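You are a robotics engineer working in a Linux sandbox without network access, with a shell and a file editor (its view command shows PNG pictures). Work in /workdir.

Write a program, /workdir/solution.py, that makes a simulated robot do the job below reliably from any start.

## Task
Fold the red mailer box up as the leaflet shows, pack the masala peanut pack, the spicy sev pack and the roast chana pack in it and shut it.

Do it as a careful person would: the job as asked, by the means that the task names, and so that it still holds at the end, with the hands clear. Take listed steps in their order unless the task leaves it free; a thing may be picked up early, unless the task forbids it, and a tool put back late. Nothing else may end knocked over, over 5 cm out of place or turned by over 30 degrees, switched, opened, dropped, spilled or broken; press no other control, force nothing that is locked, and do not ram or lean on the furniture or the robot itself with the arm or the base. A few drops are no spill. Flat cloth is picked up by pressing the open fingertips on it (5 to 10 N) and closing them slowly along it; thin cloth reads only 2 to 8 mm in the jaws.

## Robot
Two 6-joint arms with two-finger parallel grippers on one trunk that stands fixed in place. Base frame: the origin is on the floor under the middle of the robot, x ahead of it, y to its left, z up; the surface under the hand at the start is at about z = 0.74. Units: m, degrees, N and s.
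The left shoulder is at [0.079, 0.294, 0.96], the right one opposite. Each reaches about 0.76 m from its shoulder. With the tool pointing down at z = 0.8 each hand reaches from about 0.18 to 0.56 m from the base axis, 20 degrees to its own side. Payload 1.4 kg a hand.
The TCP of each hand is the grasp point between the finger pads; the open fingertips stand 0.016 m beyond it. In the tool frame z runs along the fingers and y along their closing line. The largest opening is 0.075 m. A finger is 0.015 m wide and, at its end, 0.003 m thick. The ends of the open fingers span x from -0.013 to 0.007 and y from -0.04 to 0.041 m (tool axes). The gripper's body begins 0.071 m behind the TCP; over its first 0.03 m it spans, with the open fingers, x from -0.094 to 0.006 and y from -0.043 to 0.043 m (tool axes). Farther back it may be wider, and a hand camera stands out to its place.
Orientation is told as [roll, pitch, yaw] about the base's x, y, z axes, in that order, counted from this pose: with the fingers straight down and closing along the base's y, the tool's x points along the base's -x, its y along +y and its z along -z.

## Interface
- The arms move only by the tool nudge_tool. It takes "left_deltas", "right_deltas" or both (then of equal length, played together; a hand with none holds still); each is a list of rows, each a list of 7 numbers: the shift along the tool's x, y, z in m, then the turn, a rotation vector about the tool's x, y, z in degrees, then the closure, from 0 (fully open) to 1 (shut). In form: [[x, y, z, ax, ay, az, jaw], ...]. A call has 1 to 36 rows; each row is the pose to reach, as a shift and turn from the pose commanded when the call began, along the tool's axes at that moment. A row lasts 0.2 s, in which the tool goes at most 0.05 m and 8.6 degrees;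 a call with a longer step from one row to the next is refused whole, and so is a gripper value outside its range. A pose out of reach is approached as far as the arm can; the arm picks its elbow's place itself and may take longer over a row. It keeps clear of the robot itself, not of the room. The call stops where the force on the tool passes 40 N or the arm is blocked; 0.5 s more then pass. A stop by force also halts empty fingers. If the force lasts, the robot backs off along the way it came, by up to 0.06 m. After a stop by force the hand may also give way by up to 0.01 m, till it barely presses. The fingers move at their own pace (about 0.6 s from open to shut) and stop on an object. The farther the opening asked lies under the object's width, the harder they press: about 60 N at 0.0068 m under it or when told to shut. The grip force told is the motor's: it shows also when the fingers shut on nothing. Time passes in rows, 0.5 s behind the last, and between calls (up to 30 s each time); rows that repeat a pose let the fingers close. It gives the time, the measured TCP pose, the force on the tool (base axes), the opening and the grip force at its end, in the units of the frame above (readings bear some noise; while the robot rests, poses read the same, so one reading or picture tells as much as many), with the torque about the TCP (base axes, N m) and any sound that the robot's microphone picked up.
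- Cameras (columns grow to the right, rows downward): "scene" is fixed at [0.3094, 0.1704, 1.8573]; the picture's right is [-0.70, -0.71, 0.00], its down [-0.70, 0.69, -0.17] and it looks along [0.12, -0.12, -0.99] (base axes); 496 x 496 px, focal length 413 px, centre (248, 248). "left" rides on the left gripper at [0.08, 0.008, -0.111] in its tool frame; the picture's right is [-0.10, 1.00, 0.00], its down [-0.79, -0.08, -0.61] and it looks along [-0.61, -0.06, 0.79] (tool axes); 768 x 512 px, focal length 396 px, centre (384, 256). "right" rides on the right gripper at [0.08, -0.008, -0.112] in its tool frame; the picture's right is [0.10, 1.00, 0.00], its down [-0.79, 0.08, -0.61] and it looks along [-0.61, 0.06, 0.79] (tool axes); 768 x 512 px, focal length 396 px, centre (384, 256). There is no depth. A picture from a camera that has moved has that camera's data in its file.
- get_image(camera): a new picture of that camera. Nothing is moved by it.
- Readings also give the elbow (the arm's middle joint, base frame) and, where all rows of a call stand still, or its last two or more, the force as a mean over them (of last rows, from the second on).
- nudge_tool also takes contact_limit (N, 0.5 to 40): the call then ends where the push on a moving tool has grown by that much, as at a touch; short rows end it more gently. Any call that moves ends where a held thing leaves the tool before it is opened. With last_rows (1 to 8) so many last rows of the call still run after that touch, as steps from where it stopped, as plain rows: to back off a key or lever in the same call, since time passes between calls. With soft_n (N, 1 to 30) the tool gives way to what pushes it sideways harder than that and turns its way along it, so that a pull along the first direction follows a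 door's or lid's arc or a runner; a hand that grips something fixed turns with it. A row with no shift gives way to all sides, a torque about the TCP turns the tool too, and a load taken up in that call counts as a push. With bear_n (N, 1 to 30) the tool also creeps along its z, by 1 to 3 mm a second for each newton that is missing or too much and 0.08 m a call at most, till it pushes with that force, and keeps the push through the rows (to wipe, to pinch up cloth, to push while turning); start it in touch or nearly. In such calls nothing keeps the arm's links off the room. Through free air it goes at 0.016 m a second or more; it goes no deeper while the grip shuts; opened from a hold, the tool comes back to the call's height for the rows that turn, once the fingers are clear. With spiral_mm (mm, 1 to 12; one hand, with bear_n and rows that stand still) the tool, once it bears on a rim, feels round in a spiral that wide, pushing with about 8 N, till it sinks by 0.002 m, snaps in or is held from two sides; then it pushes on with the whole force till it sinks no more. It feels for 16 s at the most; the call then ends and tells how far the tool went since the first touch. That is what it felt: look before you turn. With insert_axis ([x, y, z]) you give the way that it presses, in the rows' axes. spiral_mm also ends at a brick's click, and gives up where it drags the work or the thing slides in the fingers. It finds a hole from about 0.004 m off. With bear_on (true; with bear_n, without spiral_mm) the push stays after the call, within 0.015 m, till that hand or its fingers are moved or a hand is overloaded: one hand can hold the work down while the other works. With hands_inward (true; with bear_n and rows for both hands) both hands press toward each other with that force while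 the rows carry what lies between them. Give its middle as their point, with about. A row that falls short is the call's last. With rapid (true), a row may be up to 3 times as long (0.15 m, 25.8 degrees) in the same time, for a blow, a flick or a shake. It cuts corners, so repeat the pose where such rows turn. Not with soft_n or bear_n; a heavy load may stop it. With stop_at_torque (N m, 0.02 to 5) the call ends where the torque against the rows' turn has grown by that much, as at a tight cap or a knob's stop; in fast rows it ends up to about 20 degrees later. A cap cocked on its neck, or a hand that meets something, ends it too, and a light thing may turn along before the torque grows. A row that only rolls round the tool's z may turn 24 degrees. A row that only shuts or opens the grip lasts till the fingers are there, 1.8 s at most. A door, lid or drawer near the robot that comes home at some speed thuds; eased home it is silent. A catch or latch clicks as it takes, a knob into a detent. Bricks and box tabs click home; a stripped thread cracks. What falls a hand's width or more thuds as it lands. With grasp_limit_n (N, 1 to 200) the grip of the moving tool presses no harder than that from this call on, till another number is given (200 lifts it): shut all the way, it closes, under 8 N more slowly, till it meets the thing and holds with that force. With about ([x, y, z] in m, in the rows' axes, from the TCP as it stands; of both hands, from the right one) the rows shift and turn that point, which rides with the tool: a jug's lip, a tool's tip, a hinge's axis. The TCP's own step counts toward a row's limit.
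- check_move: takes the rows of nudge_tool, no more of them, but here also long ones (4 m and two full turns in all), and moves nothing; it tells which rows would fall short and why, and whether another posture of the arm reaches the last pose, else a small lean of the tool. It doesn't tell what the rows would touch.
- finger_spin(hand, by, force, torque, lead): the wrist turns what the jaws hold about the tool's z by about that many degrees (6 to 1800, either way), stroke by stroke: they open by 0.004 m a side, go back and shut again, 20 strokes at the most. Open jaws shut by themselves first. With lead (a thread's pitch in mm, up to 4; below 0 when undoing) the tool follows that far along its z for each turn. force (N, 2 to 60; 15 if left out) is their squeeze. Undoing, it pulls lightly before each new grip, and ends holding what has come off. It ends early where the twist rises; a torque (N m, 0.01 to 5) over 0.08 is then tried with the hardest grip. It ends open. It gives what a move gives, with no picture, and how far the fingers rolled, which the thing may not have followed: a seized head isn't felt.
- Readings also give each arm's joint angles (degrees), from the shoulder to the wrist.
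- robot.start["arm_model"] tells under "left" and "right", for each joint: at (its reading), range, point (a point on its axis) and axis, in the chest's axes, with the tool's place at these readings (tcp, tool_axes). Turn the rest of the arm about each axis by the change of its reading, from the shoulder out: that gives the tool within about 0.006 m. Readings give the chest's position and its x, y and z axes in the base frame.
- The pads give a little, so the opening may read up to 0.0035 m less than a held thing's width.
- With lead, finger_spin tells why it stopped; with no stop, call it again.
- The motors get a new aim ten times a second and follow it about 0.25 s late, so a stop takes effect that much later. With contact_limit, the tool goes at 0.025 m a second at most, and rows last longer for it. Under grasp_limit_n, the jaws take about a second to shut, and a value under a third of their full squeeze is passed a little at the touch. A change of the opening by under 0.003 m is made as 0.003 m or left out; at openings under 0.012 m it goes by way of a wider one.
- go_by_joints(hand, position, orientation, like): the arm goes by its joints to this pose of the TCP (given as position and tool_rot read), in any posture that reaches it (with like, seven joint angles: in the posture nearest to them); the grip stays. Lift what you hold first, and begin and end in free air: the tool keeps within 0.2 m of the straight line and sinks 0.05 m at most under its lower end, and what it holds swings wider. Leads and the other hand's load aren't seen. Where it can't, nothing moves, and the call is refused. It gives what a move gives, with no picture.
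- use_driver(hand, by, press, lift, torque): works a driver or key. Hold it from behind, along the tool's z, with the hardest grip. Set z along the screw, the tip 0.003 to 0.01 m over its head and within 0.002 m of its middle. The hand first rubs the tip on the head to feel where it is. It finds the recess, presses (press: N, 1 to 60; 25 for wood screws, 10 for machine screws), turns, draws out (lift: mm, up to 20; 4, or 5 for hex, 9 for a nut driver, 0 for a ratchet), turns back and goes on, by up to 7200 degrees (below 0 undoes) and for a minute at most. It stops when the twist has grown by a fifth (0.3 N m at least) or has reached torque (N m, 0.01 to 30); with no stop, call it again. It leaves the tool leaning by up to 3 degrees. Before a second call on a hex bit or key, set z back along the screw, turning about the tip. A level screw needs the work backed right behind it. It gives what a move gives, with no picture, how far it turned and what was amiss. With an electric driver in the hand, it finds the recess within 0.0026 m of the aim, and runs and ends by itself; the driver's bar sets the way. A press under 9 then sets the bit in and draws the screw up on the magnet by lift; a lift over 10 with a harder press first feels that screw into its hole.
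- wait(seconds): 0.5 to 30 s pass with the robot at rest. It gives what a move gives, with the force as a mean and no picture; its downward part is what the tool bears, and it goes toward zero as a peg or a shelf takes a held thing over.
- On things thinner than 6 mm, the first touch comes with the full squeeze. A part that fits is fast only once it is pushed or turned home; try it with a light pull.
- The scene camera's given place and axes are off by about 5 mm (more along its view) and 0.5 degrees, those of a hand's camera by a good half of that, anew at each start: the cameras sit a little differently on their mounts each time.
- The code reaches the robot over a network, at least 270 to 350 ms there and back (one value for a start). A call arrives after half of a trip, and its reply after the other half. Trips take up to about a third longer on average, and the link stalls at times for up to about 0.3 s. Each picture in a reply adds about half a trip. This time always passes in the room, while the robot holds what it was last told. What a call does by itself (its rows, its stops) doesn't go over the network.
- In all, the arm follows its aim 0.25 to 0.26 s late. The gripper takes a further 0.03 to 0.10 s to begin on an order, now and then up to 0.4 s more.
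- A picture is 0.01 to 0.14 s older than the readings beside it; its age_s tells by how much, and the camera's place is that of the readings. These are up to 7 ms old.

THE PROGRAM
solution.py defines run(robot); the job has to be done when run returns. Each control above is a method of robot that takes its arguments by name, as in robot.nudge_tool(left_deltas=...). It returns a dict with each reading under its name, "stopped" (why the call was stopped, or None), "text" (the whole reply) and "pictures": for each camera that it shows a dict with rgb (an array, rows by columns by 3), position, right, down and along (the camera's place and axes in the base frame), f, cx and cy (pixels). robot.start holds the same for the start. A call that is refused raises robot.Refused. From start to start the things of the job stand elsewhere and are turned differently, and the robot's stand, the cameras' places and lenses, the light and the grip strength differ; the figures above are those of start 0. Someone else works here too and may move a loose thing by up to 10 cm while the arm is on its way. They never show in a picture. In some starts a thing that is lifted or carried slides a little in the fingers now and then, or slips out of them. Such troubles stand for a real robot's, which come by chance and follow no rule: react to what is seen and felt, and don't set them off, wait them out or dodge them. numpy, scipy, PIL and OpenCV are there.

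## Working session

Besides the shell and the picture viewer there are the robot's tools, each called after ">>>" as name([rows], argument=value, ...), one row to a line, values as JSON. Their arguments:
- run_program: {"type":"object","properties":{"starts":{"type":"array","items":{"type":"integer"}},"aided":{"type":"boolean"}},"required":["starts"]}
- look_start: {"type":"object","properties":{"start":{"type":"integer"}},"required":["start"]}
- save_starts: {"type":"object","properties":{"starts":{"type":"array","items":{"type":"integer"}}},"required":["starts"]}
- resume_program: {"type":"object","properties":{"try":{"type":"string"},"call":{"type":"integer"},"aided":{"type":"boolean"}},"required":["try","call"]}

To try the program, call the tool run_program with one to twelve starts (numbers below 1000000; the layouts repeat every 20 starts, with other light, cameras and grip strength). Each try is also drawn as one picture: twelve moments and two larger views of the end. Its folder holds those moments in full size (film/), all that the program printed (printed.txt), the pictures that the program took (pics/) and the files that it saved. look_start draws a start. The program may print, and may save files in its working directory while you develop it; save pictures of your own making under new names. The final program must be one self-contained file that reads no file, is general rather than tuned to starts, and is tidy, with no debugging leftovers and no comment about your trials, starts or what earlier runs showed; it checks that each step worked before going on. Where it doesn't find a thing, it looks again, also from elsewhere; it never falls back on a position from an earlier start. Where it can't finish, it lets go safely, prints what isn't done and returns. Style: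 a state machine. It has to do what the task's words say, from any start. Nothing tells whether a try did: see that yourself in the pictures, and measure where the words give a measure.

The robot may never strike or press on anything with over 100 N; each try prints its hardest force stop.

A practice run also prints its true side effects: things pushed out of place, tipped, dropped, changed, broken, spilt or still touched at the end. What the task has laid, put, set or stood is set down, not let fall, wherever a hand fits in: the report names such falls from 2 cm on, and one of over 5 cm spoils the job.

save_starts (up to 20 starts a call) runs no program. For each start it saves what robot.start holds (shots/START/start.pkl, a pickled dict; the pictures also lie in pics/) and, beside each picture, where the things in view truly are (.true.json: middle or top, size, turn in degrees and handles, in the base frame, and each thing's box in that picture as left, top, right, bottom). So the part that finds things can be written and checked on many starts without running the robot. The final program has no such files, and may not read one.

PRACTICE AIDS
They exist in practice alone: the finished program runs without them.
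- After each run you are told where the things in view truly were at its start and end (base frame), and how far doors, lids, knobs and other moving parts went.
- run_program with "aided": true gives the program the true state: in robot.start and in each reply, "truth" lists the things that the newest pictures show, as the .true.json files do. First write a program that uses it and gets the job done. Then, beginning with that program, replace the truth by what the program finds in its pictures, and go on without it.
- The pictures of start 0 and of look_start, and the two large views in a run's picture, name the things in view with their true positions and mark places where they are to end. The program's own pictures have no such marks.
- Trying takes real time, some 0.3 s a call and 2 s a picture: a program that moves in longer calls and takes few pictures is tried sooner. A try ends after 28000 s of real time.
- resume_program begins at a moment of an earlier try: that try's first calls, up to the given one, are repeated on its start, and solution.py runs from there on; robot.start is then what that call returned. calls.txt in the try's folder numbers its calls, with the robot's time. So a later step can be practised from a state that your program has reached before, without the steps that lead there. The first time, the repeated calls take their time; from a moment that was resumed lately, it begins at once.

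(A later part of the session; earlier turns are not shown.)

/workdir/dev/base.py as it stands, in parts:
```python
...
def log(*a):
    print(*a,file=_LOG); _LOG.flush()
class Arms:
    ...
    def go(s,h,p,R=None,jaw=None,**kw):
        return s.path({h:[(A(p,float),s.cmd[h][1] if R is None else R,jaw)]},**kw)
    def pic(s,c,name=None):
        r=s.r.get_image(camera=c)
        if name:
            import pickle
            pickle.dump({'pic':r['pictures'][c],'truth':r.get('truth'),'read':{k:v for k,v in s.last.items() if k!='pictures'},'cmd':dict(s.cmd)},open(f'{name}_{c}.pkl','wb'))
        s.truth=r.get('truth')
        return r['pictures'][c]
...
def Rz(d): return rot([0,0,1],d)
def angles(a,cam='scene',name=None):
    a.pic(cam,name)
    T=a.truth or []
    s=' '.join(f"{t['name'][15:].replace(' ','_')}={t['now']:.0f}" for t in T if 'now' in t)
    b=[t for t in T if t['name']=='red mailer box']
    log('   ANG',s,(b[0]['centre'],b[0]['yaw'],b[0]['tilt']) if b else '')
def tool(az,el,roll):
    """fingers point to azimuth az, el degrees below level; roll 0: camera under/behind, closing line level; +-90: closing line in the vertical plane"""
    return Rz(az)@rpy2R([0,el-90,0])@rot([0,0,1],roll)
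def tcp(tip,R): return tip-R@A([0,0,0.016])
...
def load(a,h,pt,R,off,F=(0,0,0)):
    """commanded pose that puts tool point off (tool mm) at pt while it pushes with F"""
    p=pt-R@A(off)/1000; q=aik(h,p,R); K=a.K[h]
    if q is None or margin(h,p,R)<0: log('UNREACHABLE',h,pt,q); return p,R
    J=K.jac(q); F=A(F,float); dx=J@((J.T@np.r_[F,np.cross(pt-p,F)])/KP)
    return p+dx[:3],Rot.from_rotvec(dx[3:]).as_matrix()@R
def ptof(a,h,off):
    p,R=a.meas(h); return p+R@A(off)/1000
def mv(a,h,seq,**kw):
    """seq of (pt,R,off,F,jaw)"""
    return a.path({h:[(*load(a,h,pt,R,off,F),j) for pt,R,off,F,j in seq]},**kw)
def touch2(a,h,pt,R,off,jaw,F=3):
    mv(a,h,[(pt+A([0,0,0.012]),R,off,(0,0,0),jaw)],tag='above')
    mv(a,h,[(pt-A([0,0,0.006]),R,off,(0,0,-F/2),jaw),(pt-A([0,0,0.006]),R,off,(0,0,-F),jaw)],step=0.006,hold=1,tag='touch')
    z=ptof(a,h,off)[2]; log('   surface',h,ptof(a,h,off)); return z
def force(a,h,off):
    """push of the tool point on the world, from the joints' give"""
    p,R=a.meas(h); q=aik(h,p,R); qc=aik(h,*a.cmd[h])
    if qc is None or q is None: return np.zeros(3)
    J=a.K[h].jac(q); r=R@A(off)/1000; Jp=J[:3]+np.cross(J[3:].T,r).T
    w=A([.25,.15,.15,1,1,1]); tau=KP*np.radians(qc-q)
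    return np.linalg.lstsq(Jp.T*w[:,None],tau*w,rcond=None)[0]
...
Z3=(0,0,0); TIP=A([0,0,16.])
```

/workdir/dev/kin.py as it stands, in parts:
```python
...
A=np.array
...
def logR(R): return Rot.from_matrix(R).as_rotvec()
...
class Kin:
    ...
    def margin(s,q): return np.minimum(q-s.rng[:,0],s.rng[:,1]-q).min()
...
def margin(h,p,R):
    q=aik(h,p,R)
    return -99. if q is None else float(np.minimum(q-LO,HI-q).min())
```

```bash
cd /workdir; cat dev/kin.py; cat dev/e5.py; cat dev/mk.sh dev/lg.sh dev/dry.py dev/mont.py dev/vis.py
```

```text
import numpy as np
from scipy.spatial.transform import Rotation as Rot
A=np.array
R0=np.array([[-1.,0,0],[0,1,0],[0,0,-1]])
def rpy2R(r): return Rot.from_euler('xyz',r,degrees=True).as_matrix()@R0
def R2rpy(R): return Rot.from_matrix(R@R0.T).as_euler('xyz',degrees=True)
def rot(ax,deg):
    ax=np.asarray(ax,float); ax=ax/np.linalg.norm(ax); t=np.radians(deg)
    K=np.array([[0,-ax[2],ax[1]],[ax[2],0,-ax[0]],[-ax[1],ax[0],0]])
    return np.eye(3)+np.sin(t)*K+(1-np.cos(t))*K@K
def logR(R): return Rot.from_matrix(R).as_rotvec()
IDX=[0,1,3,4,5,6]
class Kin:
    def __init__(s,start,h):
        m=start['arm_model'][h]
        c=A(start['chest position']); 
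        s.q0=A(m['at'])[IDX]; s.rng=A(m['range'])[IDX]
        s.pt=A(m['point'])[IDX]+c; s.ax=A(m['axis'])[IDX]; s.ax/=np.linalg.norm(s.ax,axis=1)[:,None]
        s.tcp=A(m['tcp'])+c; s.R=Rot.from_matrix(A(m['tool_axes']).T).as_matrix()
    def fk(s,q,full=False):
        R=np.eye(3); t=np.zeros(3); P=[];AX=[]
        for i in range(6):
            P.append(R@s.pt[i]+t); AX.append(R@s.ax[i])
            Ri=rot(s.ax[i],q[i]-s.q0[i]); t=t+R@(s.pt[i]-Ri@s.pt[i]); R=R@Ri
        p=R@s.tcp+t; Rt=R@s.R
        return (p,Rt,A(P),A(AX)) if full else (p,Rt)
    def jac(s,q):
        p,R,P,AX=s.fk(q,True)
        return np.vstack([np.cross(AX,p-P).T,AX.T])
    def ik(s,p,R,q=None,lim=True,it=40):
        q=(s.q0 if q is None else A(q,float)).copy()
        for _ in range(it):
            pc,Rc,P,AX=s.fk(q,True)
            e=np.r_[p-pc,0.2*logR(R@Rc.T)]
            if np.linalg.norm(e)<2e-5: break
            J=np.vstack([np.cross(AX,pc-P).T,0.2*AX.T])
            dq=np.degrees(np.linalg.solve(J.T@J+1e-5*np.eye(6),J.T@e))
            m=np.abs(dq).max()
            if m>20: dq*=20/m
            q=q+dq
            if lim: q=np.clip(q,s.rng[:,0],s.rng[:,1])
        pc,Rc=s.fk(q)
        return q,np.linalg.norm(np.r_[p-pc,0.2*logR(R@Rc.T)])
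    def margin(s,q): return np.minimum(q-s.rng[:,0],s.rng[:,1]-q).min()
LO=A([-148,-88,2,-88,2,-118.]); HI=A([173,118,175,88,178,118.])
def aik(h,p,R):
    """closed-form joint angles (None when too far)"""
    sg=1 if h=='left' else -1
    z=R[:,2]; W=p+R@A([-0.044,0,-0.166])-A([0.06,0.3*sg,0.96])
    az=np.arctan2(W[1],W[0]); u=A([np.cos(az),np.sin(az),0]); n=A([-u[1],u[0],0])
    zr,zn=z@u,z@n; dn=np.hypot(zr,z[2]); pitch=np.arctan2(-z[2],zr)
    r=W@u-0.02-0.074*np.cos(pitch); hh=W[2]+0.074*np.sin(pitch)
    L1,L2=0.264,np.hypot(0.245,0.06); D=np.hypot(r,hh)
    if D>=L1+L2 or D<0.03: return None
    a1=np.arctan2(hh,r)+np.arccos((L1*L1+D*D-L2*L2)/(2*L1*D))
    a2=np.arctan2(hh-L1*np.sin(a1),r-L1*np.cos(a1))-np.arctan2(0.06,0.245)
    q2=90-np.degrees(a1); q3=90-np.degrees(a2)-q2; q4=np.degrees(pitch+a2)
    q5=90+sg*np.degrees(np.arctan2(zn,dn))
    x0=-(np.sin(pitch)*u+np.cos(pitch)*A([0,0,1.]))
    q6=-sg*np.degrees(np.arctan2(np.cross(x0,R[:,0])@z,x0@R[:,0]))
    return A([-sg*np.degrees(az),q2,q3,q4,q5,q6])
def margin(h,p,R):
    q=aik(h,p,R)
    return -99. if q is None else float(np.minimum(q-LO,HI-q).min())
def run(robot):
    a=Arms(robot)
    O=A([0.424,0.196,0.74]); B=Rz(-11.7)
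    def P(x,y,z): return O+B@A([x,y,z])/1000
    def st(): log('    at',np.round(B.T@(ptof(a,'right',TIP)-O)*1000,1),'F',np.round(B.T@force(a,'right',TIP),1))
    R=tool(0,75,0)
    mv(a,'left',[(P(25,30,30),B@R,TIP,Z3,0)])
    mv(a,'left',[(P(25,30,3),B@R,TIP,Z3,0),(P(25,30,3),B@R,TIP,(0,0,-6),0)],step=0.01)
    O=A([0.32,0.17,0.74]); B=Rz(0)
    mv(a,'left',[(P(25,30,3),B@R,TIP,(0,0,-6),0)],step=0.01,ang=2)
    mv(a,'left',[(P(25,30,3),B@R,TIP,(0,0,-14),0)],step=0.01,ang=2)
    angles(a,'scene','s'); O,B=boxtruth(a)
    RR=tool(55,45,-90); Y=-50
    mv(a,'right',[(P(-60,-350,180),tool(50,60,-45),TIP,Z3,1),(P(-140,Y,60),RR,TIP,Z3,1),(P(-140,Y,-20),RR,TIP,Z3,1)])
    angles(a,'right','a')
    mv(a,'right',[(P(-108,Y,-20),RR,TIP,Z3,1)],step=0.01); st()
    angles(a,'right','b')
    def arc(ts):
        seq=[]
        for t in ts:
            u=A([-np.cos(np.radians(t)),0,np.sin(np.radians(t))]); n=A([u[2],0,-u[0]])
            seq.append((P(*(A([-56.4,Y,1.3])+54*u-4*n)),RR,TIP,Z3,1))
        mv(a,'right',seq,step=0.01,tag=f't{t}'); st(); angles(a,'right',f'c{t}')
    for ts in ((0,10),(20,30),(40,50),(35,20,5),(20,40,60,70),(80,90),(100,),(80,60,40),(20,)): arc(ts)
    robot.wait(seconds=10); angles(a,'right','d')
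    robot.wait(seconds=20); angles(a,'right','d')
#!/bin/bash
# usage: mk.sh exp.py  -> solution.py
cd /workdir
python3 - "$@" <<'PY'
import sys,pickle
d=pickle.load(open('shots/0/start.pkl','rb'))
S={'arm_model':d['arm_model'],'chest position':d['chest position']}
src=open('dev/kin.py').read()+'\nSTART='+repr(S)+'\nnp.set_printoptions(precision=4,suppress=True,linewidth=200)\n'+open('dev/base.py').read()
for f in sys.argv[1:]: src+='\n'+open(f).read()
open('solution.py','w').write(src)
PY
#!/bin/bash
cd /workdir; R=$(ls -d runs/* | tail -1); echo $R; rm -f last; ln -s $R last
sed -E -e 's/[a-z_]+=-?0 //g' -e 's/ w0\.[0-9]+ g[0-9.]+//' -e 's/eR\[[^]]*\] //' $R/log.txt | cut -c1-220
import pickle,sys,os,numpy as np
os.makedirs('/tmp/dry',exist_ok=True); os.chdir('/tmp/dry'); sys.path.insert(0,'/workdir'); sys.dont_write_bytecode=True
import solution as S
from scipy.spatial.transform import Rotation as Rot
class R:
    def __init__(s):
        s.start=pickle.load(open('/workdir/shots/0/start.pkl','rb'))
        s.st={k:v for k,v in s.start.items() if k not in('arm_model','pictures')}
        s.pose={h:(np.array(s.st[h+'_position']),S.rpy2R(s.st[h+'_tool_rot'])) for h in S.H}; s.worst=[]
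    def nudge_tool(s,**k):
        for h in S.H:
            if h+'_deltas' not in k: continue
            p0,R0=s.pose[h]; m=99
            for r in k[h+'_deltas']:
                p=p0+R0@np.array(r[:3]); R=R0@Rot.from_rotvec(r[3:6],degrees=True).as_matrix(); mm=S.margin(h,p,R)
                if mm<m: m=mm; w=(p,S.aik(h,p,R))
            if m<3: print('MARGIN',h,round(m,1),*w)
            s.pose[h]=(p,R); s.st[h+'_position']=list(p); s.st[h+'_tool_rot']=list(S.R2rpy(R))
        return dict(s.st)
    def wait(s,**k): return dict(s.st)
    def get_image(s,camera): return {'pictures':s.start['pictures']}
S.run(R())
import sys,pickle,glob,os,numpy as np,cv2
# usage: mont.py out cols scale files...
out,cols,sc=sys.argv[1],int(sys.argv[2]),float(sys.argv[3])
ims=[]
for f in sys.argv[4:]:
    if f.endswith('.pkl'): im=pickle.load(open(f,'rb'))['pic']['rgb'][:,:,::-1]
    else: im=cv2.imread(f)
    if im.shape[1]==768: im=im[::-1,::-1]
    im=cv2.resize(np.ascontiguousarray(im),None,fx=sc,fy=sc,interpolation=cv2.INTER_AREA if sc<1 else cv2.INTER_CUBIC)
    cv2.putText(im,os.path.basename(f)[:-4],(4,14),0,0.5,(0,255,255),1)
    ims.append(im)
h=max(i.shape[0] for i in ims); w=max(i.shape[1] for i in ims)
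rows=(len(ims)+cols-1)//cols
W=np.zeros((rows*h,cols*w,3),np.uint8)
for k,im in enumerate(ims): W[k//cols*h:k//cols*h+im.shape[0],k%cols*w:k%cols*w+im.shape[1]]=im
cv2.imwrite(out,W)
import numpy as np,cv2,pickle
A=np.array
def camof(p): return A(p['position'],float),np.c_[p['right'],p['down'],p['along']],p['f'],p['cx'],p['cy']
def proj(cam,P):
    c,R,f,cx,cy=cam; q=(np.asarray(P)-c)@R
    return np.stack([cx+f*q[...,0]/q[...,2],cy+f*q[...,1]/q[...,2]],-1)
def Rz(d):
    t=np.radians(d); return A([[np.cos(t),-np.sin(t),0],[np.sin(t),np.cos(t),0],[0,0,1]])
def rectify(im,cam,o,th,z=0.7427,X=(-140,300),Y=(-250,250),s=2):
    xs=np.arange(X[1],X[0],-1/s)/1000; ys=np.arange(Y[1],Y[0],-1/s)/1000
    XX,YY=np.meshgrid(xs,ys,indexing='ij')
    P=np.stack([XX,YY,0*XX],-1)@Rz(th).T+A([o[0],o[1],z])
    uv=proj(cam,P).astype(np.float32)-0.5
    return cv2.remap(im,uv[...,0],uv[...,1],cv2.INTER_CUBIC)
```

View /workdir/start0/pics/000_scene.png

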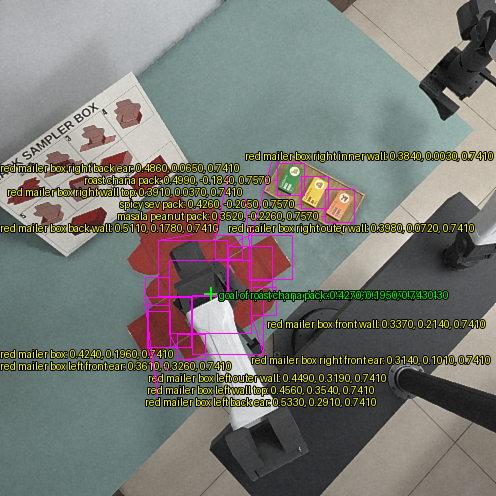

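```bash
cd /workdir; ls runs/012_start0 runs/012_start0/film; cat runs/012_start0/printed.txt | head -20; python3 - <<'E'
import pickle
d=pickle.load(open('shots/0/start.pkl','rb'))
print(d['text'][:3000])
E
```

```text
runs/012_start0:
a_right.pkl
b_right.pkl
c100_right.pkl
c10_right.pkl
c20_right.pkl
c30_right.pkl
c40_right.pkl
c50_right.pkl
c5_right.pkl
c70_right.pkl
c90_right.pkl
calls.txt
d_right.pkl
film
film.png
log.txt
pics
printed.txt
rec.pkl
s_scene.pkl
solution.py

runs/012_start0/film:
00_0s.png
01_7s.png
02_7s.png
03_8s.png
04_14s.png
05_20s.png
06_20s.png
07_26s.png
08_40s.png
09_61s.png
10_61s.png
11_62s.png
time: 0.0
left_position: [0.3485, 0.1852, 0.9517]
left_tool_rot: [-0.3, 0.2, 0.0]
left_wrist_force: [-0.2, 0.3, -0.4]
left_wrist_torque: [0.0, -0.02, 0.0]
left_grip_width: 0.075
left_grip_force: 0.0
left_joint angles: [18.9, 17.7, 0.0, 90.5, 71.8, 89.6, 18.8]
left_elbow: [0.155, 0.268, 1.2111]
right_position: [0.3235, -0.5272, 0.9513]
right_tool_rot: [-1.0, 0.0, -0.2]
right_wrist_force: [-0.5, 0.1, 0.2]
right_wrist_torque: [0.02, -0.02, -0.03]
right_grip_width: 0.075
right_grip_force: 0.0
right_joint angles: [-36.1, 24.2, 0.0, 81.7, 73.5, 90.8, -35.9]
right_elbow: [0.1639, -0.3752, 1.201]
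chest position: [0.0001, -0.0001, 0.96]
chest axes: [[1.0, 0.0, 0.0], [0.0, 1.0, 0.0], [0.0, 0.0, 1.0]]
```

View /workdir/runs/012_start0/film.png

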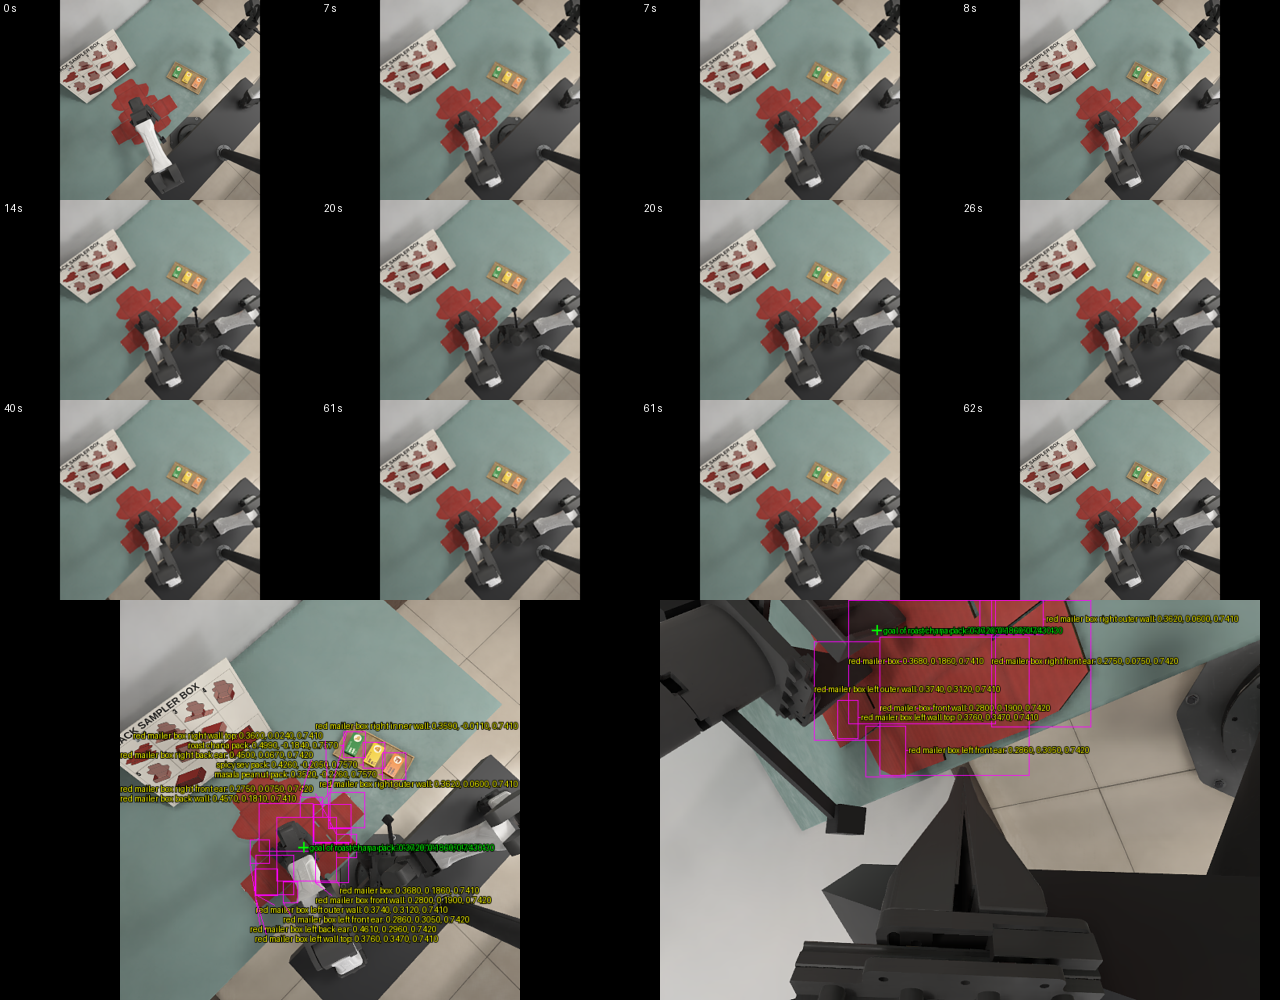

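```bash
cd /workdir; cat > dev/e6.py <<'E'
def run(robot):
    a=Arms(robot)
    a.go('left',[0.35,0.45,0.95],tool(0,90,0))
    a.go('right',[0.33,-0.1,0.9],tool(40,80,0))
    first=True
    for az,el,roll in ((0,90,0),(90,90,0),(0,70,0),(45,60,0),(90,45,0),(90,45,-90),(90,45,90),(70,45,-90),(90,65,-90),(110,45,-90)):
      for y in (0.0,0.15):
        R=tool(az,el,roll); p0,Rr=a.cmd['right']; rows=[]
        xs=np.arange(0.36,0.159,-0.01)
        for x in xs:
            p=tcp(A([x,y,0.725]),R)
            rows.append([float(v) for v in list(Rr.T@(p-p0))+list(np.degrees(logR(Rr.T@R)))+[1]])
        try: r=robot.check_move(right_deltas=rows)
        except robot.Refused as e: log('refused',e); continue
        log(az,el,roll,y,[round(margin('right',tcp(A([x,y,0.725]),R),R)) for x in xs[::5]],r['text'][:400])
        if first: log({k:v for k,v in r.items() if k!='text'}); first=False
E
dev/mk.sh dev/e6.py
```

```text
(no output)
```

>>> run_program(starts=[0])

```text
start 0: the program ran to its end; ended at 12 s after 22 calls; force stops 0; side effects: none; picture: runs/013_start0/film.png
truly, at the start (base frame, m): red mailer box middle [0.424, 0.196, 0.741], turned -102.0 degrees; masala peanut pack middle [0.352, -0.226, 0.757], turned -77.0 degrees; red mailer box inside top [0.427, 0.195, 0.743], turned -102.0 degrees; spicy sev pack middle [0.426, -0.205, 0.757], turned -74.0 degrees; roast chana pack middle [0.499, -0.184, 0.757], turned -71.0 degrees; red mailer box front wall middle [0.337, 0.214, 0.741], turned to 0.0 degrees (shut 90.0, open 0.0); red mailer box right front ear middle [0.314, 0.101, 0.741], turned to -0.0 degrees (shut 90.0, open 0.0); red mailer box right outer wall middle [0.398, 0.072, 0.741], turned to -0.0 degrees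 (shut 90.0, open 0.0); red mailer box left front ear middle [0.361, 0.326, 0.741], turned to -0.0 degrees (shut 90.0, open 0.0); red mailer box right wall top middle [0.391, 0.037, 0.741], turned to 0.0 degrees (shut 90.0, open 0.0); red mailer box back wall middle [0.511, 0.178, 0.741], turned to -0.0 degrees (shut 90.0, open 0.0); red mailer box left outer wall middle [0.449, 0.319, 0.741], turned to -0.0 degrees (shut 90.0, open 0.0); red mailer box right back ear middle [0.486, 0.065, 0.741], turned to 0.0 degrees (shut 90.0, open 0.0); red mailer box right inner wall middle [0.384, 0.003, 0.741], turned to 0.0 degrees (shut 90.0, open 0.0); red mailer box left wall top middle [0.456, 0.354, 0.741], turned to 0.0 degrees (shut 90.0, open 0.0); red mailer box left back ear middle [0.533, 0.291, 0.741], turned to 0.0 degrees (shut 90.0, open 0.0)
truly, at the end (base frame, m): red mailer box middle [0.424, 0.196, 0.741], turned -102.0 degrees; red mailer box inside top [0.427, 0.195, 0.743], turned -102.0 degrees; spicy sev pack middle [0.426, -0.205, 0.757], turned -74.0 degrees; roast chana pack middle [0.499, -0.184, 0.757], turned -71.0 degrees; red mailer box right inner wall middle [0.384, 0.003, 0.741], turned to 0.0 degrees (shut 90.0, open 0.0); pack tray middle [0.426, -0.205, 0.747], turned -74.0 degrees; red mailer box right wall top middle [0.391, 0.037, 0.741], turned to 0.0 degrees (shut 90.0, open 0.0); red mailer box right outer wall middle [0.398, 0.072, 0.741], turned to -0.0 degrees (shut 90.0, open 0.0); red mailer box left front ear middle [0.361, 0.326, 0.741], turned to -0.0 degrees (shut 90.0, open 0.0); red mailer box left inner wall middle [0.464, 0.389, 0.741], turned to 0.0 degrees (shut 90.0, open 0.0); red mailer box left wall top middle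 [0.456, 0.354, 0.741], turned to 0.0 degrees (shut 90.0, open 0.0); red mailer box right front ear middle [0.314, 0.101, 0.741], turned to -0.0 degrees (shut 90.0, open 0.0); red mailer box left outer wall middle [0.449, 0.319, 0.741], turned to -0.0 degrees (shut 90.0, open 0.0); red mailer box right back ear middle [0.486, 0.065, 0.741], turned to 0.0 degrees (shut 90.0, open 0.0); red mailer box front wall middle [0.337, 0.214, 0.741], turned to 0.0 degrees (shut 90.0, open 0.0); red mailer box left back ear middle [0.533, 0.291, 0.741], turned to 0.0 degrees (shut 90.0, open 0.0)
truly, parts that move: red mailer box front wall turns from 90 (shut) to 0 (open) degrees: 0 at the start, 0 to 0 on the way, 0 at the end; red mailer box right front ear turns from 90 (shut) to 0 (open) degrees: -0 at the start, -0 to -0 on the way, -0 at the end; red mailer box right outer wall turns from 90 (shut) to 0 (open) degrees: -0 at the start, -0 to -0 on the way, -0 at the end; red mailer box left front ear turns from 90 (shut) to 0 (open) degrees: -0 at the start, -0 to -0 on the way, -0 at the end; red mailer box right wall top turns from 90 (shut) to 0 (open) degrees: 0 at the start, 0 to 0 on the way, 0 at the end; red mailer box back wall turns from 90 (shut) to 0 (open) degrees: -0 at the start, -0 to -0 on the way, -0 at the end; red mailer box left outer wall turns from 90 (shut) to 0 (open) degrees: -0 at the start, -0 to -0 on the way, -0 at the end; red mailer box right back ear turns from 90 (shut) to 0 (open) degrees: 0 at the start, 0 to 0 on the way, 0 at the end
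```

```bash
cd /workdir; R=$(ls -d runs/* | tail -1); cut -c1-600 $R/log.txt | head -70
```

```text
t2.1  l p[0.3494 0.451  0.9505] e[-0.6  1.   0.5] eR[ 0.2 -0.1  0.1] F[-2.2, -2.3, -1.5] w0.075 g0.0
t5.1  r p[ 0.3277 -0.0999  0.9   ] e[-2.3  0.1  0. ] eR[ 0.1  0.1 -0.1] F[-1.8, -1.8, -0.7] w0.075 g0.1
0 90 0 0.0 [42, 49, 54, 59, 54] right hand would fall short: row 12, 13, 14, 15, 16, 17, 18, 19, 20, 21 (row 12: the arm would meet the robot's body; short by 0.012 m and 0.0 degrees; no clear posture reaches the last pose from here; it does with the tool turned by [0.0, 15.0, 0.0] degrees about the base axes)
{'stopped': None, 'right hand would fall short': "row 12, 13, 14, 15, 16, 17, 18, 19, 20, 21 (row 12: the arm would meet the robot's body; short by 0.012 m and 0.0 degrees; no clear posture reaches the last pose from here; it does with the tool turned by [0.0, 15.0, 0.0] degrees about the base axes)", 'pictures': {}}
0 90 0 0.15 [-99, -99, 27, 34, 38] right hand would fall short: row 1, 2, 3, 4, 5, 12, 13, 14, 15, 16, 17, 18, 19, 20, 21 (row 1: the arm can't take that pose from this posture; short by 0.04 m and 6.0 degrees; no clear posture reaches the last pose from here; it does with the tool turned by [0.0, 15.0, 0.0] degrees about the base axes)
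90 90 0 0.0 [42, 48, 53, 56, 59] right hand would fall short: row 15, 16, 17, 18, 19, 20, 21 (row 15: the arm would meet the robot's body; short by 0.007 m and 0.0 degrees; no clear posture reaches the last pose from here)
90 90 0 0.15 [-99, -99, 16, 26, 30] right hand would fall short: row 1, 2, 3, 4, 5, 6, 7, 8, 9, 15, 16, 17, 18, 19, 20, 21 (row 1: the arm can't take that pose from this posture; short by 0.05 m and 8.0 degrees; no clear posture reaches the last pose from here)
0 70 0 0.0 [67, 64, 57, 51, 44] right hand would fall short: row 7, 8, 9, 10, 11, 12, 13, 14, 15, 16, 17, 18, 19, 20, 21 (row 7: the arm would meet the robot's body; short by 0.007 m and 0.0 degrees; no clear posture reaches the last pose from here)
0 70 0 0.15 [36, 42, 45, 45, 39] right hand would fall short: row 7, 8, 9, 10, 11, 12, 13, 14, 15, 16, 17, 18, 19, 20, 21 (row 7: the arm would meet the robot's body; short by 0.008 m and 0.0 degrees; no clear posture reaches the last pose from here)
45 60 0 0.0 [56, 47, 40, 34, 31] right hand would fall short: row 10, 11, 12, 13, 14, 15, 16, 17, 18, 19, 20, 21 (row 10: the arm would meet the robot's body; short by 0.005 m and 0.0 degrees; no clear posture reaches the last pose from here)
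45 60 0 0.15 [61, 66, 69, 72, 71] right hand would fall short: row 10, 11, 12, 13, 14, 15, 16, 17, 18, 19, 20, 21 (row 10: the arm would meet the robot's body; short by 0.005 m and 0.0 degrees; no clear posture reaches the last pose from here)
90 45 0 0.0 [52, 42, 32, 23, 17] right hand would fall short: row 15, 16, 17, 18, 19, 20, 21 (row 15: the arm would meet the robot's body; short by 0.008 m and 0.0 degrees; no clear posture reaches the last pose from here)
90 45 0 0.15 [61, 64, 63, 56, 51] right hand would fall short: row 15, 16, 17, 18, 19, 20, 21 (row 15: the arm would meet the robot's body; short by 0.008 m and 0.0 degrees; no clear posture reaches the last pose from here)
90 45 -90 0.0 [-19, -12, -5, 4, 8] right hand would fall short: row 1, 2, 3, 4, 5, 6, 7, 8, 9, 10, 11, 12, 13, 14, 15, 16, 17, 18, 19, 20, 21 (row 1: joint 6 at its end (1 is at the shoulder); short by 0.02 m and 15.0 degrees; no clear posture reaches the last pose from here)
90 45 -90 0.15 [-1, 4, 9, 15, 21] right hand would fall short: row 12, 13, 14, 15, 16, 17, 18, 19, 20, 21 (row 12: the arm would meet the robot's body; short by 0.009 m and 0.0 degrees; no clear posture reaches the last pose from here)
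90 45 90 0.0 [49, 49, 38, 27, 19] right hand would fall short: row 11, 12, 13, 14, 15, 16, 17, 18, 19, 20, 21 (row 11: the arm would meet the robot's body; short by 0.006 m and 0.0 degrees; no clear posture reaches the last pose from here)
90 45 90 0.15 [57, 59, 56, 51, 46] right hand would fall short: row 11, 12, 13, 14, 15, 16, 17, 18, 19, 20, 21 (row 11: the arm would meet the robot's body; short by 0.006 m and 0.0 degrees; no clear posture reaches the last pose from here)
70 45 -90 0.0 [7, 13, 18, 13, 11] right hand would fall short: row 9, 10, 11, 12, 13, 14, 15, 16, 17, 18, 19, 20, 21 (row 9: the arm would meet the robot's body; short by 0.005 m and 0.0 degrees; no clear posture reaches the last pose from here)
70 45 -90 0.15 [19, 24, 29, 35, 41] right hand would fall short: row 9, 10, 11, 12, 13, 14, 15, 16, 17, 18, 19, 20, 21 (row 9: the arm would meet the robot's body; short by 0.005 m and 0.0 degrees; no clear posture reaches the last pose from here)
90 65 -90 0.0 [-18, -12, -4, 5, 15] right hand would fall short: row 1, 2, 3, 4, 5, 6, 7, 8, 9, 10, 11, 12, 13, 14, 15, 16, 17, 18, 19, 20, 21 (row 1: joint 6 at its end (1 is at the shoulder); short by 0.022 m and 16.0 degrees; no clear posture reaches the last pose from here)
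90 65 -90 0.15 [-4, 1, 7, 14, 20] right hand would fall short: row 1, 2, 3, 12, 13, 14, 15, 16, 17, 18, 19, 20, 21 (row 1: joint 6 at its end (1 is at the shoulder); short by 0.007 m and 4.0 degrees; no clear posture reaches the last pose from here)
110 45 -90 0.0 [-50, -44, -36, -26, -14] right hand would fall short: row 1, 2, 3, 4, 5, 6, 7, 8, 9, 10, 11, 12, 13, 14, 15, 16, 17, 18, 19, 20, 21 (row 1: joint 6 at its end (1 is at the shoulder); short by 0.045 m and 37.0 degrees; no clear posture reaches the last pose from here)
110 45 -90 0.15 [-27, -21, -15, -8, -1] right hand would fall short: row 1, 2, 3, 4, 5, 6, 7, 8, 9, 10, 11, 12, 13, 14, 15, 16, 17, 18, 19, 20, 21 (row 1: joint 6 at its end (1 is at the shoulder); short by 0.043 m and 24.0 degrees; no clear posture reaches the last pose from here)
```

```bash
cd /workdir; cat dev/e4.py
python3 - <<'E'
import pickle
d=pickle.load(open('runs/012_start0/s_scene.pkl','rb'))
for t in d['truth'][:16]: print(t)
E
```

```text
def run(robot):
    a=Arms(robot)
    O=A([0.424,0.196,0.74]); B=Rz(-11.7)
    def P(x,y,z): return O+B@A([x,y,z])/1000
    def st(): log('    at',np.round(B.T@(ptof(a,'right',off)-O)*1000,1),'F',np.round(B.T@force(a,'right',off),1))
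    RR=B@tool(90,72,90)
    RL=B@tool(0,90,0)
    off=A([0,37.5*np.sign(-RR[2,1]),16])
    a.go('left',tcp(P(0,45,30),RL),RL,0)
    mv(a,'right',[(P(0,-245,150),RR,off,(0,0,0),0)])
    mv(a,'left',[(P(0,45,3),RL,(0,0,16),(0,0,-18),0)],step=0.01)
    z0=1000*(touch2(a,'right',P(0,-240,0),RR,off,0)-0.74)
    mv(a,'right',[(P(0,-240,z0),RR,off,(0,0,-1),0),(P(0,-215,z0),RR,off,B@A([0,0,-1]),0)],step=0.005,hold=2,tag='slide'); st()
    y0=(B.T@(ptof(a,'right',off)-O)*1000)[1]
    N=6
    mv(a,'right',[(P(0,y0,z0),RR,off,B@A([0,N,-2]),0)],step=0.005,hold=2,tag='push'); st()
    angles(a,'right','a1')
    L=128
    for ts in ((0,4,8,12,16,20),(25,30,35,40),(45,50,55,60),(70,80,90)):
        seq=[]
        for t in ts:
            u=A([0,-np.cos(np.radians(t)),np.sin(np.radians(t))]); n=A([0,u[2],-u[1]])
            pt=A([0,y0+L,z0])+L*u; RR=B@tool(90,72-max(0,t-10)*0.5,90)
            seq.append((P(*pt),RR,off,B@(-N*(1 if t<45 else 0.5)*u+0.5*n),0))
        mv(a,'right',seq,step=0.01,tag=f't{t}'); st()
        angles(a,'right',f'b{t}')
    mv(a,'right',[(P(0,-250,150),RR,off,(0,0,0),0)]); angles(a,'right','c')
    robot.wait(seconds=10); angles(a,'right','d')
{'name': 'red mailer box', 'centre': [0.368, 0.186, 0.741], 'size': [0.186, 0.113, 0.003], 'yaw': -93.0, 'tilt': 0, 'foot_top_z': [0.74, 0.743]}
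{'name': 'masala peanut pack', 'centre': [0.352, -0.226, 0.757], 'size': [0.078, 0.042, 0.018], 'yaw': -77.0, 'tilt': 0, 'foot_top_z': [0.748, 0.766]}
{'name': 'red mailer box inside', 'top': [0.372, 0.186, 0.743], 'size': [0.142, 0.086], 'yaw': -93.0}
{'name': 'spicy sev pack', 'centre': [0.426, -0.205, 0.757], 'size': [0.078, 0.042, 0.018], 'yaw': -74.0, 'tilt': 0, 'foot_top_z': [0.748, 0.766]}
{'name': 'roast chana pack', 'centre': [0.499, -0.184, 0.757], 'size': [0.078, 0.042, 0.018], 'yaw': -71.0, 'tilt': 0, 'foot_top_z': [0.748, 0.766]}
{'name': 'red mailer box front wall', 'centre': [0.28, 0.19, 0.742], 'moves': 'turns', 'axis': [0.05, 1.0, 0.0], 'pivot': [0.312, 0.188, 0.741], 'now': 0.0, 'shut_open': [90.0, 0.0]}
{'name': 'red mailer box back wall', 'centre': [0.457, 0.181, 0.741], 'moves': 'turns', 'axis': [-0.05, -1.0, 0.0], 'pivot': [0.425, 0.183, 0.741], 'now': -0.0, 'shut_open': [90.0, 0.0]}
{'name': 'red mailer box left outer wall', 'centre': [0.374, 0.312, 0.742], 'moves': 'turns', 'axis': [1.0, -0.05, 0.0], 'pivot': [0.373, 0.279, 0.741], 'now': 0.0, 'shut_open': [90.0, 0.0]}
{'name': 'red mailer box left front ear', 'centre': [0.286, 0.305, 0.742], 'handles': [[0.291, 0.324, 0.742]], 'moves': 'turns', 'axis': [1.0, -0.05, 0.0], 'pivot': [0.283, 0.28, 0.742], 'now': 0.0, 'shut_open': [90.0, 0.0]}
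{'name': 'red mailer box left back ear', 'centre': [0.461, 0.296, 0.742], 'handles': [[0.458, 0.316, 0.742]], 'moves': 'turns', 'axis': [1.0, -0.05, 0.0], 'pivot': [0.462, 0.271, 0.741], 'now': 0.0, 'shut_open': [90.0, 0.0]}
{'name': 'red mailer box right outer wall', 'centre': [0.362, 0.06, 0.741], 'moves': 'turns', 'axis': [-1.0, 0.05, 0.0], 'pivot': [0.364, 0.093, 0.741], 'now': -0.0, 'shut_open': [90.0, 0.0]}
{'name': 'red mailer box left wall top', 'centre': [0.376, 0.347, 0.742], 'moves': 'turns', 'axis': [1.0, -0.05, 0.0], 'pivot': [0.376, 0.344, 0.742], 'now': 0.0, 'shut_open': [90.0, 0.0]}
{'name': 'red mailer box right front ear', 'centre': [0.275, 0.075, 0.742], 'handles': [[0.278, 0.056, 0.742]], 'moves': 'turns', 'axis': [-1.0, 0.05, 0.0], 'pivot': [0.274, 0.1, 0.742], 'now': 0.0, 'shut_open': [90.0, 0.0]}
{'name': 'red mailer box right back ear', 'centre': [0.45, 0.067, 0.742], 'handles': [[0.445, 0.047, 0.742]], 'moves': 'turns', 'axis': [-1.0, 0.05, 0.0], 'pivot': [0.454, 0.092, 0.741], 'now': 0.0, 'shut_open': [90.0, 0.0]}
{'name': 'red mailer box right wall top', 'centre': [0.361, 0.024, 0.742], 'moves': 'turns', 'axis': [-1.0, 0.05, 0.0], 'pivot': [0.361, 0.028, 0.741], 'now': 0.0, 'shut_open': [90.0, 0.0]}
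{'name': 'red mailer box left inner wall', 'centre': [0.378, 0.383, 0.742], 'handles': [[0.379, 0.407, 0.742]], 'moves': 'turns', 'axis': [1.0, -0.05, 0.0], 'pivot': [0.376, 0.351, 0.742], 'now': 0.0, 'shut_open': [90.0, 0.0]}
```

```bash
cd /workdir; python3 - <<'E'
s=open('dev/base.py').read()
old=s[s.index('def angles('):s.index('def tool(')]
new='''def angles(a,cam='scene',name=None,z=False):
    a.pic(cam,name)
    T=a.truth or []
    ab=lambda n:''.join(w[0].upper() if w in('left','right') else w[:2] for w in n[15:].split())
    s=' '.join(f"{ab(t['name'])}={t['now']:.1f}"+(f"@{1000*(t.get('handles',[t['centre']])[0][2]-0.74):.0f}" if z else '') for t in T if 'now' in t and (abs(t['now'])>0.05 or z))
    b=[t for t in T if t['name']=='red mailer box']
    log('   ANG',name or '',s,(b[0]['centre'],b[0]['yaw'],b[0]['tilt']) if b else '')
'''
open('dev/base.py','w').write(s.replace(old,new))
E
cat > dev/e7.py <<'E'
def run(robot):
    a=Arms(robot)
    O=A([0.424,0.196,0.74]); B=Rz(-11.7)
    def P(x,y,z): return O+B@A([x,y,z])/1000
    def st(): log('    at',np.round(B.T@(ptof(a,'right',off)-O)*1000,1),'F',np.round(B.T@force(a,'right',off),1))
    RR=B@tool(90,30,90)
    RL=B@tool(-20,85,0)
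    off=A([0,40*np.sign(-RR[2,1]),16])
    a.go('left',tcp(P(0,-100,30),RL),RL,1)
    mv(a,'right',[(P(0,-330,200),B@tool(60,60,45),off,Z3,0),(P(0,-250,100),RR,off,Z3,0),(P(0,-250,30),RR,off,Z3,0)])
    z0=1000*(touch2(a,'right',P(0,-245,0),RR,off,0)-0.74)
    angles(a,'right','p0',True)
    for F in (5,12,20,30):
        mv(a,'left',[(P(0,-100,3),RL,TIP,(0,0,-F),1)],step=0.005,hold=1)
        log('  L',np.round(B.T@(ptof(a,'left',TIP)-O)*1000,1))
        angles(a,'right',f'p{F}',True)
    for y in (-230,-215,-200,-180):
        mv(a,'right',[(P(0,y,z0),RR,off,(0,0,-2),0)],step=0.005,hold=1,tag='slide'); st()
        angles(a,'right',f's{-y}',True)
E
dev/mk.sh dev/e7.py; python3 dev/dry.py
```

```text
(no output)
```

>>> run_program(starts=[0], aided=true)

```text
start 0: the program ran to its end; ended at 30 s after 21 calls; force stops 0; side effects: gift right side is still touched; gift right inner is still touched; picture: runs/014_start0/film.png
truly, at the start (base frame, m): red mailer box middle [0.424, 0.196, 0.741], turned -102.0 degrees; masala peanut pack middle [0.352, -0.226, 0.757], turned -77.0 degrees; red mailer box inside top [0.427, 0.195, 0.743], turned -102.0 degrees; spicy sev pack middle [0.426, -0.205, 0.757], turned -74.0 degrees; roast chana pack middle [0.499, -0.184, 0.757], turned -71.0 degrees; red mailer box front wall middle [0.337, 0.214, 0.741], turned to 0.0 degrees (shut 90.0, open 0.0); red mailer box right front ear middle [0.314, 0.101, 0.741], turned to -0.0 degrees (shut 90.0, open 0.0); red mailer box right outer wall middle [0.398, 0.072, 0.741], turned to -0.0 degrees (shut 90.0, open 0.0); red mailer box left front ear middle [0.361, 0.326, 0.741], turned to -0.0 degrees (shut 90.0, open 0.0); red mailer box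 right wall top middle [0.391, 0.037, 0.741], turned to 0.0 degrees (shut 90.0, open 0.0); red mailer box back wall middle [0.511, 0.178, 0.741], turned to -0.0 degrees (shut 90.0, open 0.0); red mailer box left outer wall middle [0.449, 0.319, 0.741], turned to -0.0 degrees (shut 90.0, open 0.0); red mailer box right back ear middle [0.486, 0.065, 0.741], turned to 0.0 degrees (shut 90.0, open 0.0); red mailer box right inner wall middle [0.384, 0.003, 0.741], turned to 0.0 degrees (shut 90.0, open 0.0); red mailer box left wall top middle [0.456, 0.354, 0.741], turned to 0.0 degrees (shut 90.0, open 0.0); red mailer box left back ear middle [0.533, 0.291, 0.741], turned to 0.0 degrees (shut 90.0, open 0.0)
truly, at the end (base frame, m): red mailer box middle [0.422, 0.22, 0.742], turned -99.0 degrees; red mailer box inside top [0.426, 0.219, 0.743], turned -99.0 degrees; spicy sev pack middle [0.426, -0.205, 0.757], turned -74.0 degrees; roast chana pack middle [0.499, -0.184, 0.757], turned -71.0 degrees; red mailer box right outer wall middle [0.403, 0.095, 0.741], turned to 0.0 degrees (shut 90.0, open 0.0); red mailer box right inner wall middle [0.392, 0.025, 0.742], turned to 0.3 degrees (shut 90.0, open 0.0); red mailer box right wall top middle [0.397, 0.06, 0.742], turned to 0.1 degrees (shut 90.0, open 0.0); red mailer box right front ear middle [0.318, 0.12, 0.742], turned to 0.1 degrees (shut 90.0, open 0.0); red mailer box right back ear middle [0.491, 0.093, 0.742], turned to 0.0 degrees (shut 90.0, open 0.0); red mailer box front wall middle [0.334, 0.233, 0.742], turned to 0.0 degrees (shut 90.0, open 0.0); red mailer box back wall middle [0.51, 0.207, 0.742], turned to 0.0 degrees (shut 90.0, open 0.0); red mailer box right lid wing middle [0.58, 0.089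, 0.742], turned to 0.0 degrees (shut 90.0, open 0.0); red mailer box lid middle [0.596, 0.194, 0.742], turned to -0.0 degrees (shut 90.0, open 0.0); pack tray middle [0.426, -0.205, 0.747], turned -74.0 degrees; red mailer box left outer wall middle [0.441, 0.345, 0.742], turned to -0.0 degrees (shut 90.0, open 0.0); red mailer box left front ear middle [0.352, 0.347, 0.742], turned to -0.0 degrees (shut 90.0, open 0.0)
truly, parts that move: red mailer box front wall turns from 90 (shut) to 0 (open) degrees: 0 at the start, 0 to 0 on the way, 0 at the end; red mailer box right front ear turns from 90 (shut) to 0 (open) degrees: -0 at the start, -0 to 0.1 on the way, 0.1 at the end; red mailer box right outer wall turns from 90 (shut) to 0 (open) degrees: -0 at the start, -0 to -0 on the way, 0 at the end; red mailer box left front ear turns from 90 (shut) to 0 (open) degrees: -0 at the start, -0 to -0 on the way, -0 at the end; red mailer box right wall top turns from 90 (shut) to 0 (open) degrees: 0 at the start, 0 to 0.1 on the way, 0.1 at the end; red mailer box back wall turns from 90 (shut) to 0 (open) degrees: -0 at the start, -0 to -0 on the way, 0 at the end; red mailer box left outer wall turns from 90 (shut) to 0 (open) degrees: -0 at the start, -0 to -0 on the way, -0 at the end; red mailer box right back ear turns from 90 (shut) to 0 (open) degrees: 0 at the start, 0 to 0 on the way, 0 at the end
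```

```bash
cd /workdir; dev/lg.sh
```

```text
runs/014_start0
t1.8  l p[0.4013 0.1002 0.7864] e[-1.2  1.4  0.5] F[-1.7, 0.2, 0.0]
t6.4  r p[ 0.3754 -0.0412  0.8135] e[0.9 1.6 0.9] F[-1.0, -0.3, 0.5]
t7.4 above r p[ 0.3736 -0.0392  0.7947] e[-2.  -1.3  0.1] F[-0.5, -0.4, 1.1]
t9.8 touch r p[ 0.375  -0.0405  0.7824] e[ 3.6  1.9 17.8] F[-0.1, -2.7, 6.7]
   surface right [ 0.373  -0.0458  0.7397]
   ANG p0 Rouwa=-0.0@1 Rinwa=0.0@1 Rwato=0.0@1 Rfrea=-0.0@1 Rbaea=0.0@1 frwa=0.0@1 bawa=-0.0@1 Rliwi=0.0@1 li=-0.0@1 Louwa=-0.0@1 ([0.424, 0.196, 0.741], -102.0, 0)
t12.9  l p[0.3975 0.1014 0.7595] e[ 0.7 -0.8 11.9] F[0.0, 0.0, 5.9]
  L [ -5.7 -98.4   3.5]
   ANG p5 Rouwa=0.0@2 Rinwa=-0.0@2 Rwato=-0.0@2 Rfrea=0.0@2 Rbaea=0.0@2 frwa=0.0@1 bawa=-0.0@1 Rliwi=0.0@2 li=-0.0@1 Louwa=-0.0@2 ([0.424, 0.196, 0.741], -102.0, 0)
t15.2  l p[0.3972 0.1015 0.7586] e[ 8.5 -5.3 26.9] F[0.3, 0.5, 12.4]
  L [ -6.1 -98.3   2.6]
   ANG p12 Rouwa=0.0@1 Rinwa=-0.0@2 Rwato=-0.0@2 Rfrea=0.0@1 Rbaea=0.0@1 frwa=0.0@2 bawa=-0.0@2 Rliwi=0.0@1 li=-0.0@2 Louwa=-0.0@2 ([0.424, 0.196, 0.742], -102.0, 0)
t17.7  l p[0.397  0.1015 0.7576] e[ 17.5 -10.7  44.1] F[-0.3, 0.2, 19.6]
  L [ -6.5 -98.3   1.6]
   ANG p20 Rouwa=0.0@1 Rinwa=-0.0@2 Rwato=-0.0@1 Rfrea=0.0@1 Rbaea=0.0@1 frwa=0.0@2 bawa=0.0@2 Rliwi=0.0@1 li=-0.0@2 Louwa=-0.0@2 ([0.424, 0.196, 0.742], -102.0, 0)
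t20.4  l p[0.3946 0.1027 0.7552] e[ 26.6 -16.2  64.4] F[0.3, 0.1, 29.8]
  L [ -9.4 -97.6  -0.8]
   ANG p30 Rouwa=0.0@1 Rinwa=-0.0@2 Rwato=-0.0@1 Rfrea=0.0@1 Rbaea=0.0@1 frwa=0.0@2 bawa=0.0@2 Rliwi=0.0@1 li=-0.0@2 Louwa=-0.0@2 ([0.424, 0.196, 0.742], -102.0, 0)
t22.6 slide r p[ 0.3791 -0.0339  0.7828] e[ 3.4 -7.5  8.9] F[-1.4, -6.7, 6.4]
    at [   1.4 -240.5    0.2] F [-0.4  8.2 -7.6]
   ANG s230 Rouwa=0.0@1 Rinwa=-0.0@2 Rwato=-0.0@1 Rfrea=0.0@1 Rbaea=0.0@1 frwa=0.0@2 bawa=0.0@2 Rliwi=0.0@1 li=-0.0@2 Louwa=-0.0@2 ([0.424, 0.196, 0.742], -102.0, 0)
t24.7 slide r p[ 0.3856 -0.022   0.7826] e[  7.1 -10.1   9.2] F[-2.7, -8.4, 7.9]
    at [   5.5 -228.2    0.1] F [-0.7  9.8 -7.6]
   ANG s215 Rouwa=0.0@2 Rinwa=0.1@2 Rwato=0.1@2 Rfrea=0.0@2 Rbaea=0.0@2 frwa=0.0@2 bawa=-0.0@2 Rliwi=0.0@1 li=-0.0@2 Louwa=-0.0@2 ([0.424, 0.196, 0.742], -102.0, 0)
t26.8 slide r p[ 0.3893 -0.0145  0.7827] e[  7.9 -17.    9.7] F[-2.5, -13.1, 9.5]
    at [   6.8 -220.2    0.2] F [ -0.9  14.7 -11. ]
   ANG s200 Rouwa=0.0@1 Rinwa=0.2@2 Rwato=0.1@2 Rfrea=0.1@2 Rbaea=0.0@2 frwa=0.0@2 bawa=-0.0@2 Rliwi=0.0@2 li=-0.0@2 Louwa=-0.0@2 ([0.422, 0.204, 0.742], -100.0, 0)
t29.1 slide r p[0.3943 0.0015 0.7825] e[  9.1 -20.3  10.2] F[-3.3, -14.3, 10.0]
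    at [   8.2 -203.7    0.1] F [ -1.   16.4 -12.1]
   ANG s180 Rouwa=0.0@1 Rinwa=0.3@2 Rwato=0.1@2 Rfrea=0.1@2 Rbaea=0.0@2 frwa=0.0@2 bawa=0.0@2 Rliwi=0.0@2 li=-0.0@2 Louwa=-0.0@2 ([0.422, 0.22, 0.742], -99.0, 0)
```

```bash
cd /workdir
cat > dev/e8.py <<'E'
def run(robot):
    a=Arms(robot)
    O=A([0.424,0.196,0.74]); B=Rz(-11.7)
    def P(x,y,z): return O+B@A([x,y,z])/1000
    def at(): return B.T@(ptof(a,'right',off)-O)*1000
    def st(): log('    at',np.round(at(),1),'F',np.round(B.T@force(a,'right',off),1))
    RL=B@tool(0,90,0)
    a.go('left',tcp(P(0,45,30),RL),RL,0)
    mv(a,'left',[(P(0,45,3),RL,(0,0,16),(0,0,-25),0)],step=0.01)
    for el,N in ((80,5),(65,5),(86,8)):
        RR=B@tool(90,el,90)
        off=A([0,37.5*np.sign(-RR[2,1]),16])
        mv(a,'right',[(P(0,-245,100),RR,off,(0,0,0),0)])
        z0=1000*(touch2(a,'right',P(0,-240,0),RR,off,0,F=1)-0.74)
        mv(a,'right',[(P(0,-240,z0),RR,off,(0,0,-1),0),(P(0,-212,z0),RR,off,B@A([0,0,-1]),0)],step=0.005,hold=2,tag='slide'); st()
        y0=at()[1]
        mv(a,'right',[(P(0,y0,z0),RR,off,B@A([0,N,-2]),0)],step=0.005,hold=2,tag='push'); st()
        angles(a,'right',f'a{el}')
        for z in (0,4,8,12,18,24,32,40):
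            mv(a,'right',[(P(0,y0+z*z/200,z0+z),RR,off,B@A([0,N,0]),0)],step=0.004,tag=f'z{z}'); st()
            angles(a,'right',f'b{el}_{z}')
            if at()[1]>y0+z*z/200+12: break
        mv(a,'right',[(P(0,-250,100),RR,off,(0,0,0),0)]); angles(a,'right',f'c{el}')
E
dev/mk.sh dev/e8.py; python3 dev/dry.py | head
```

```text
(no output)
```

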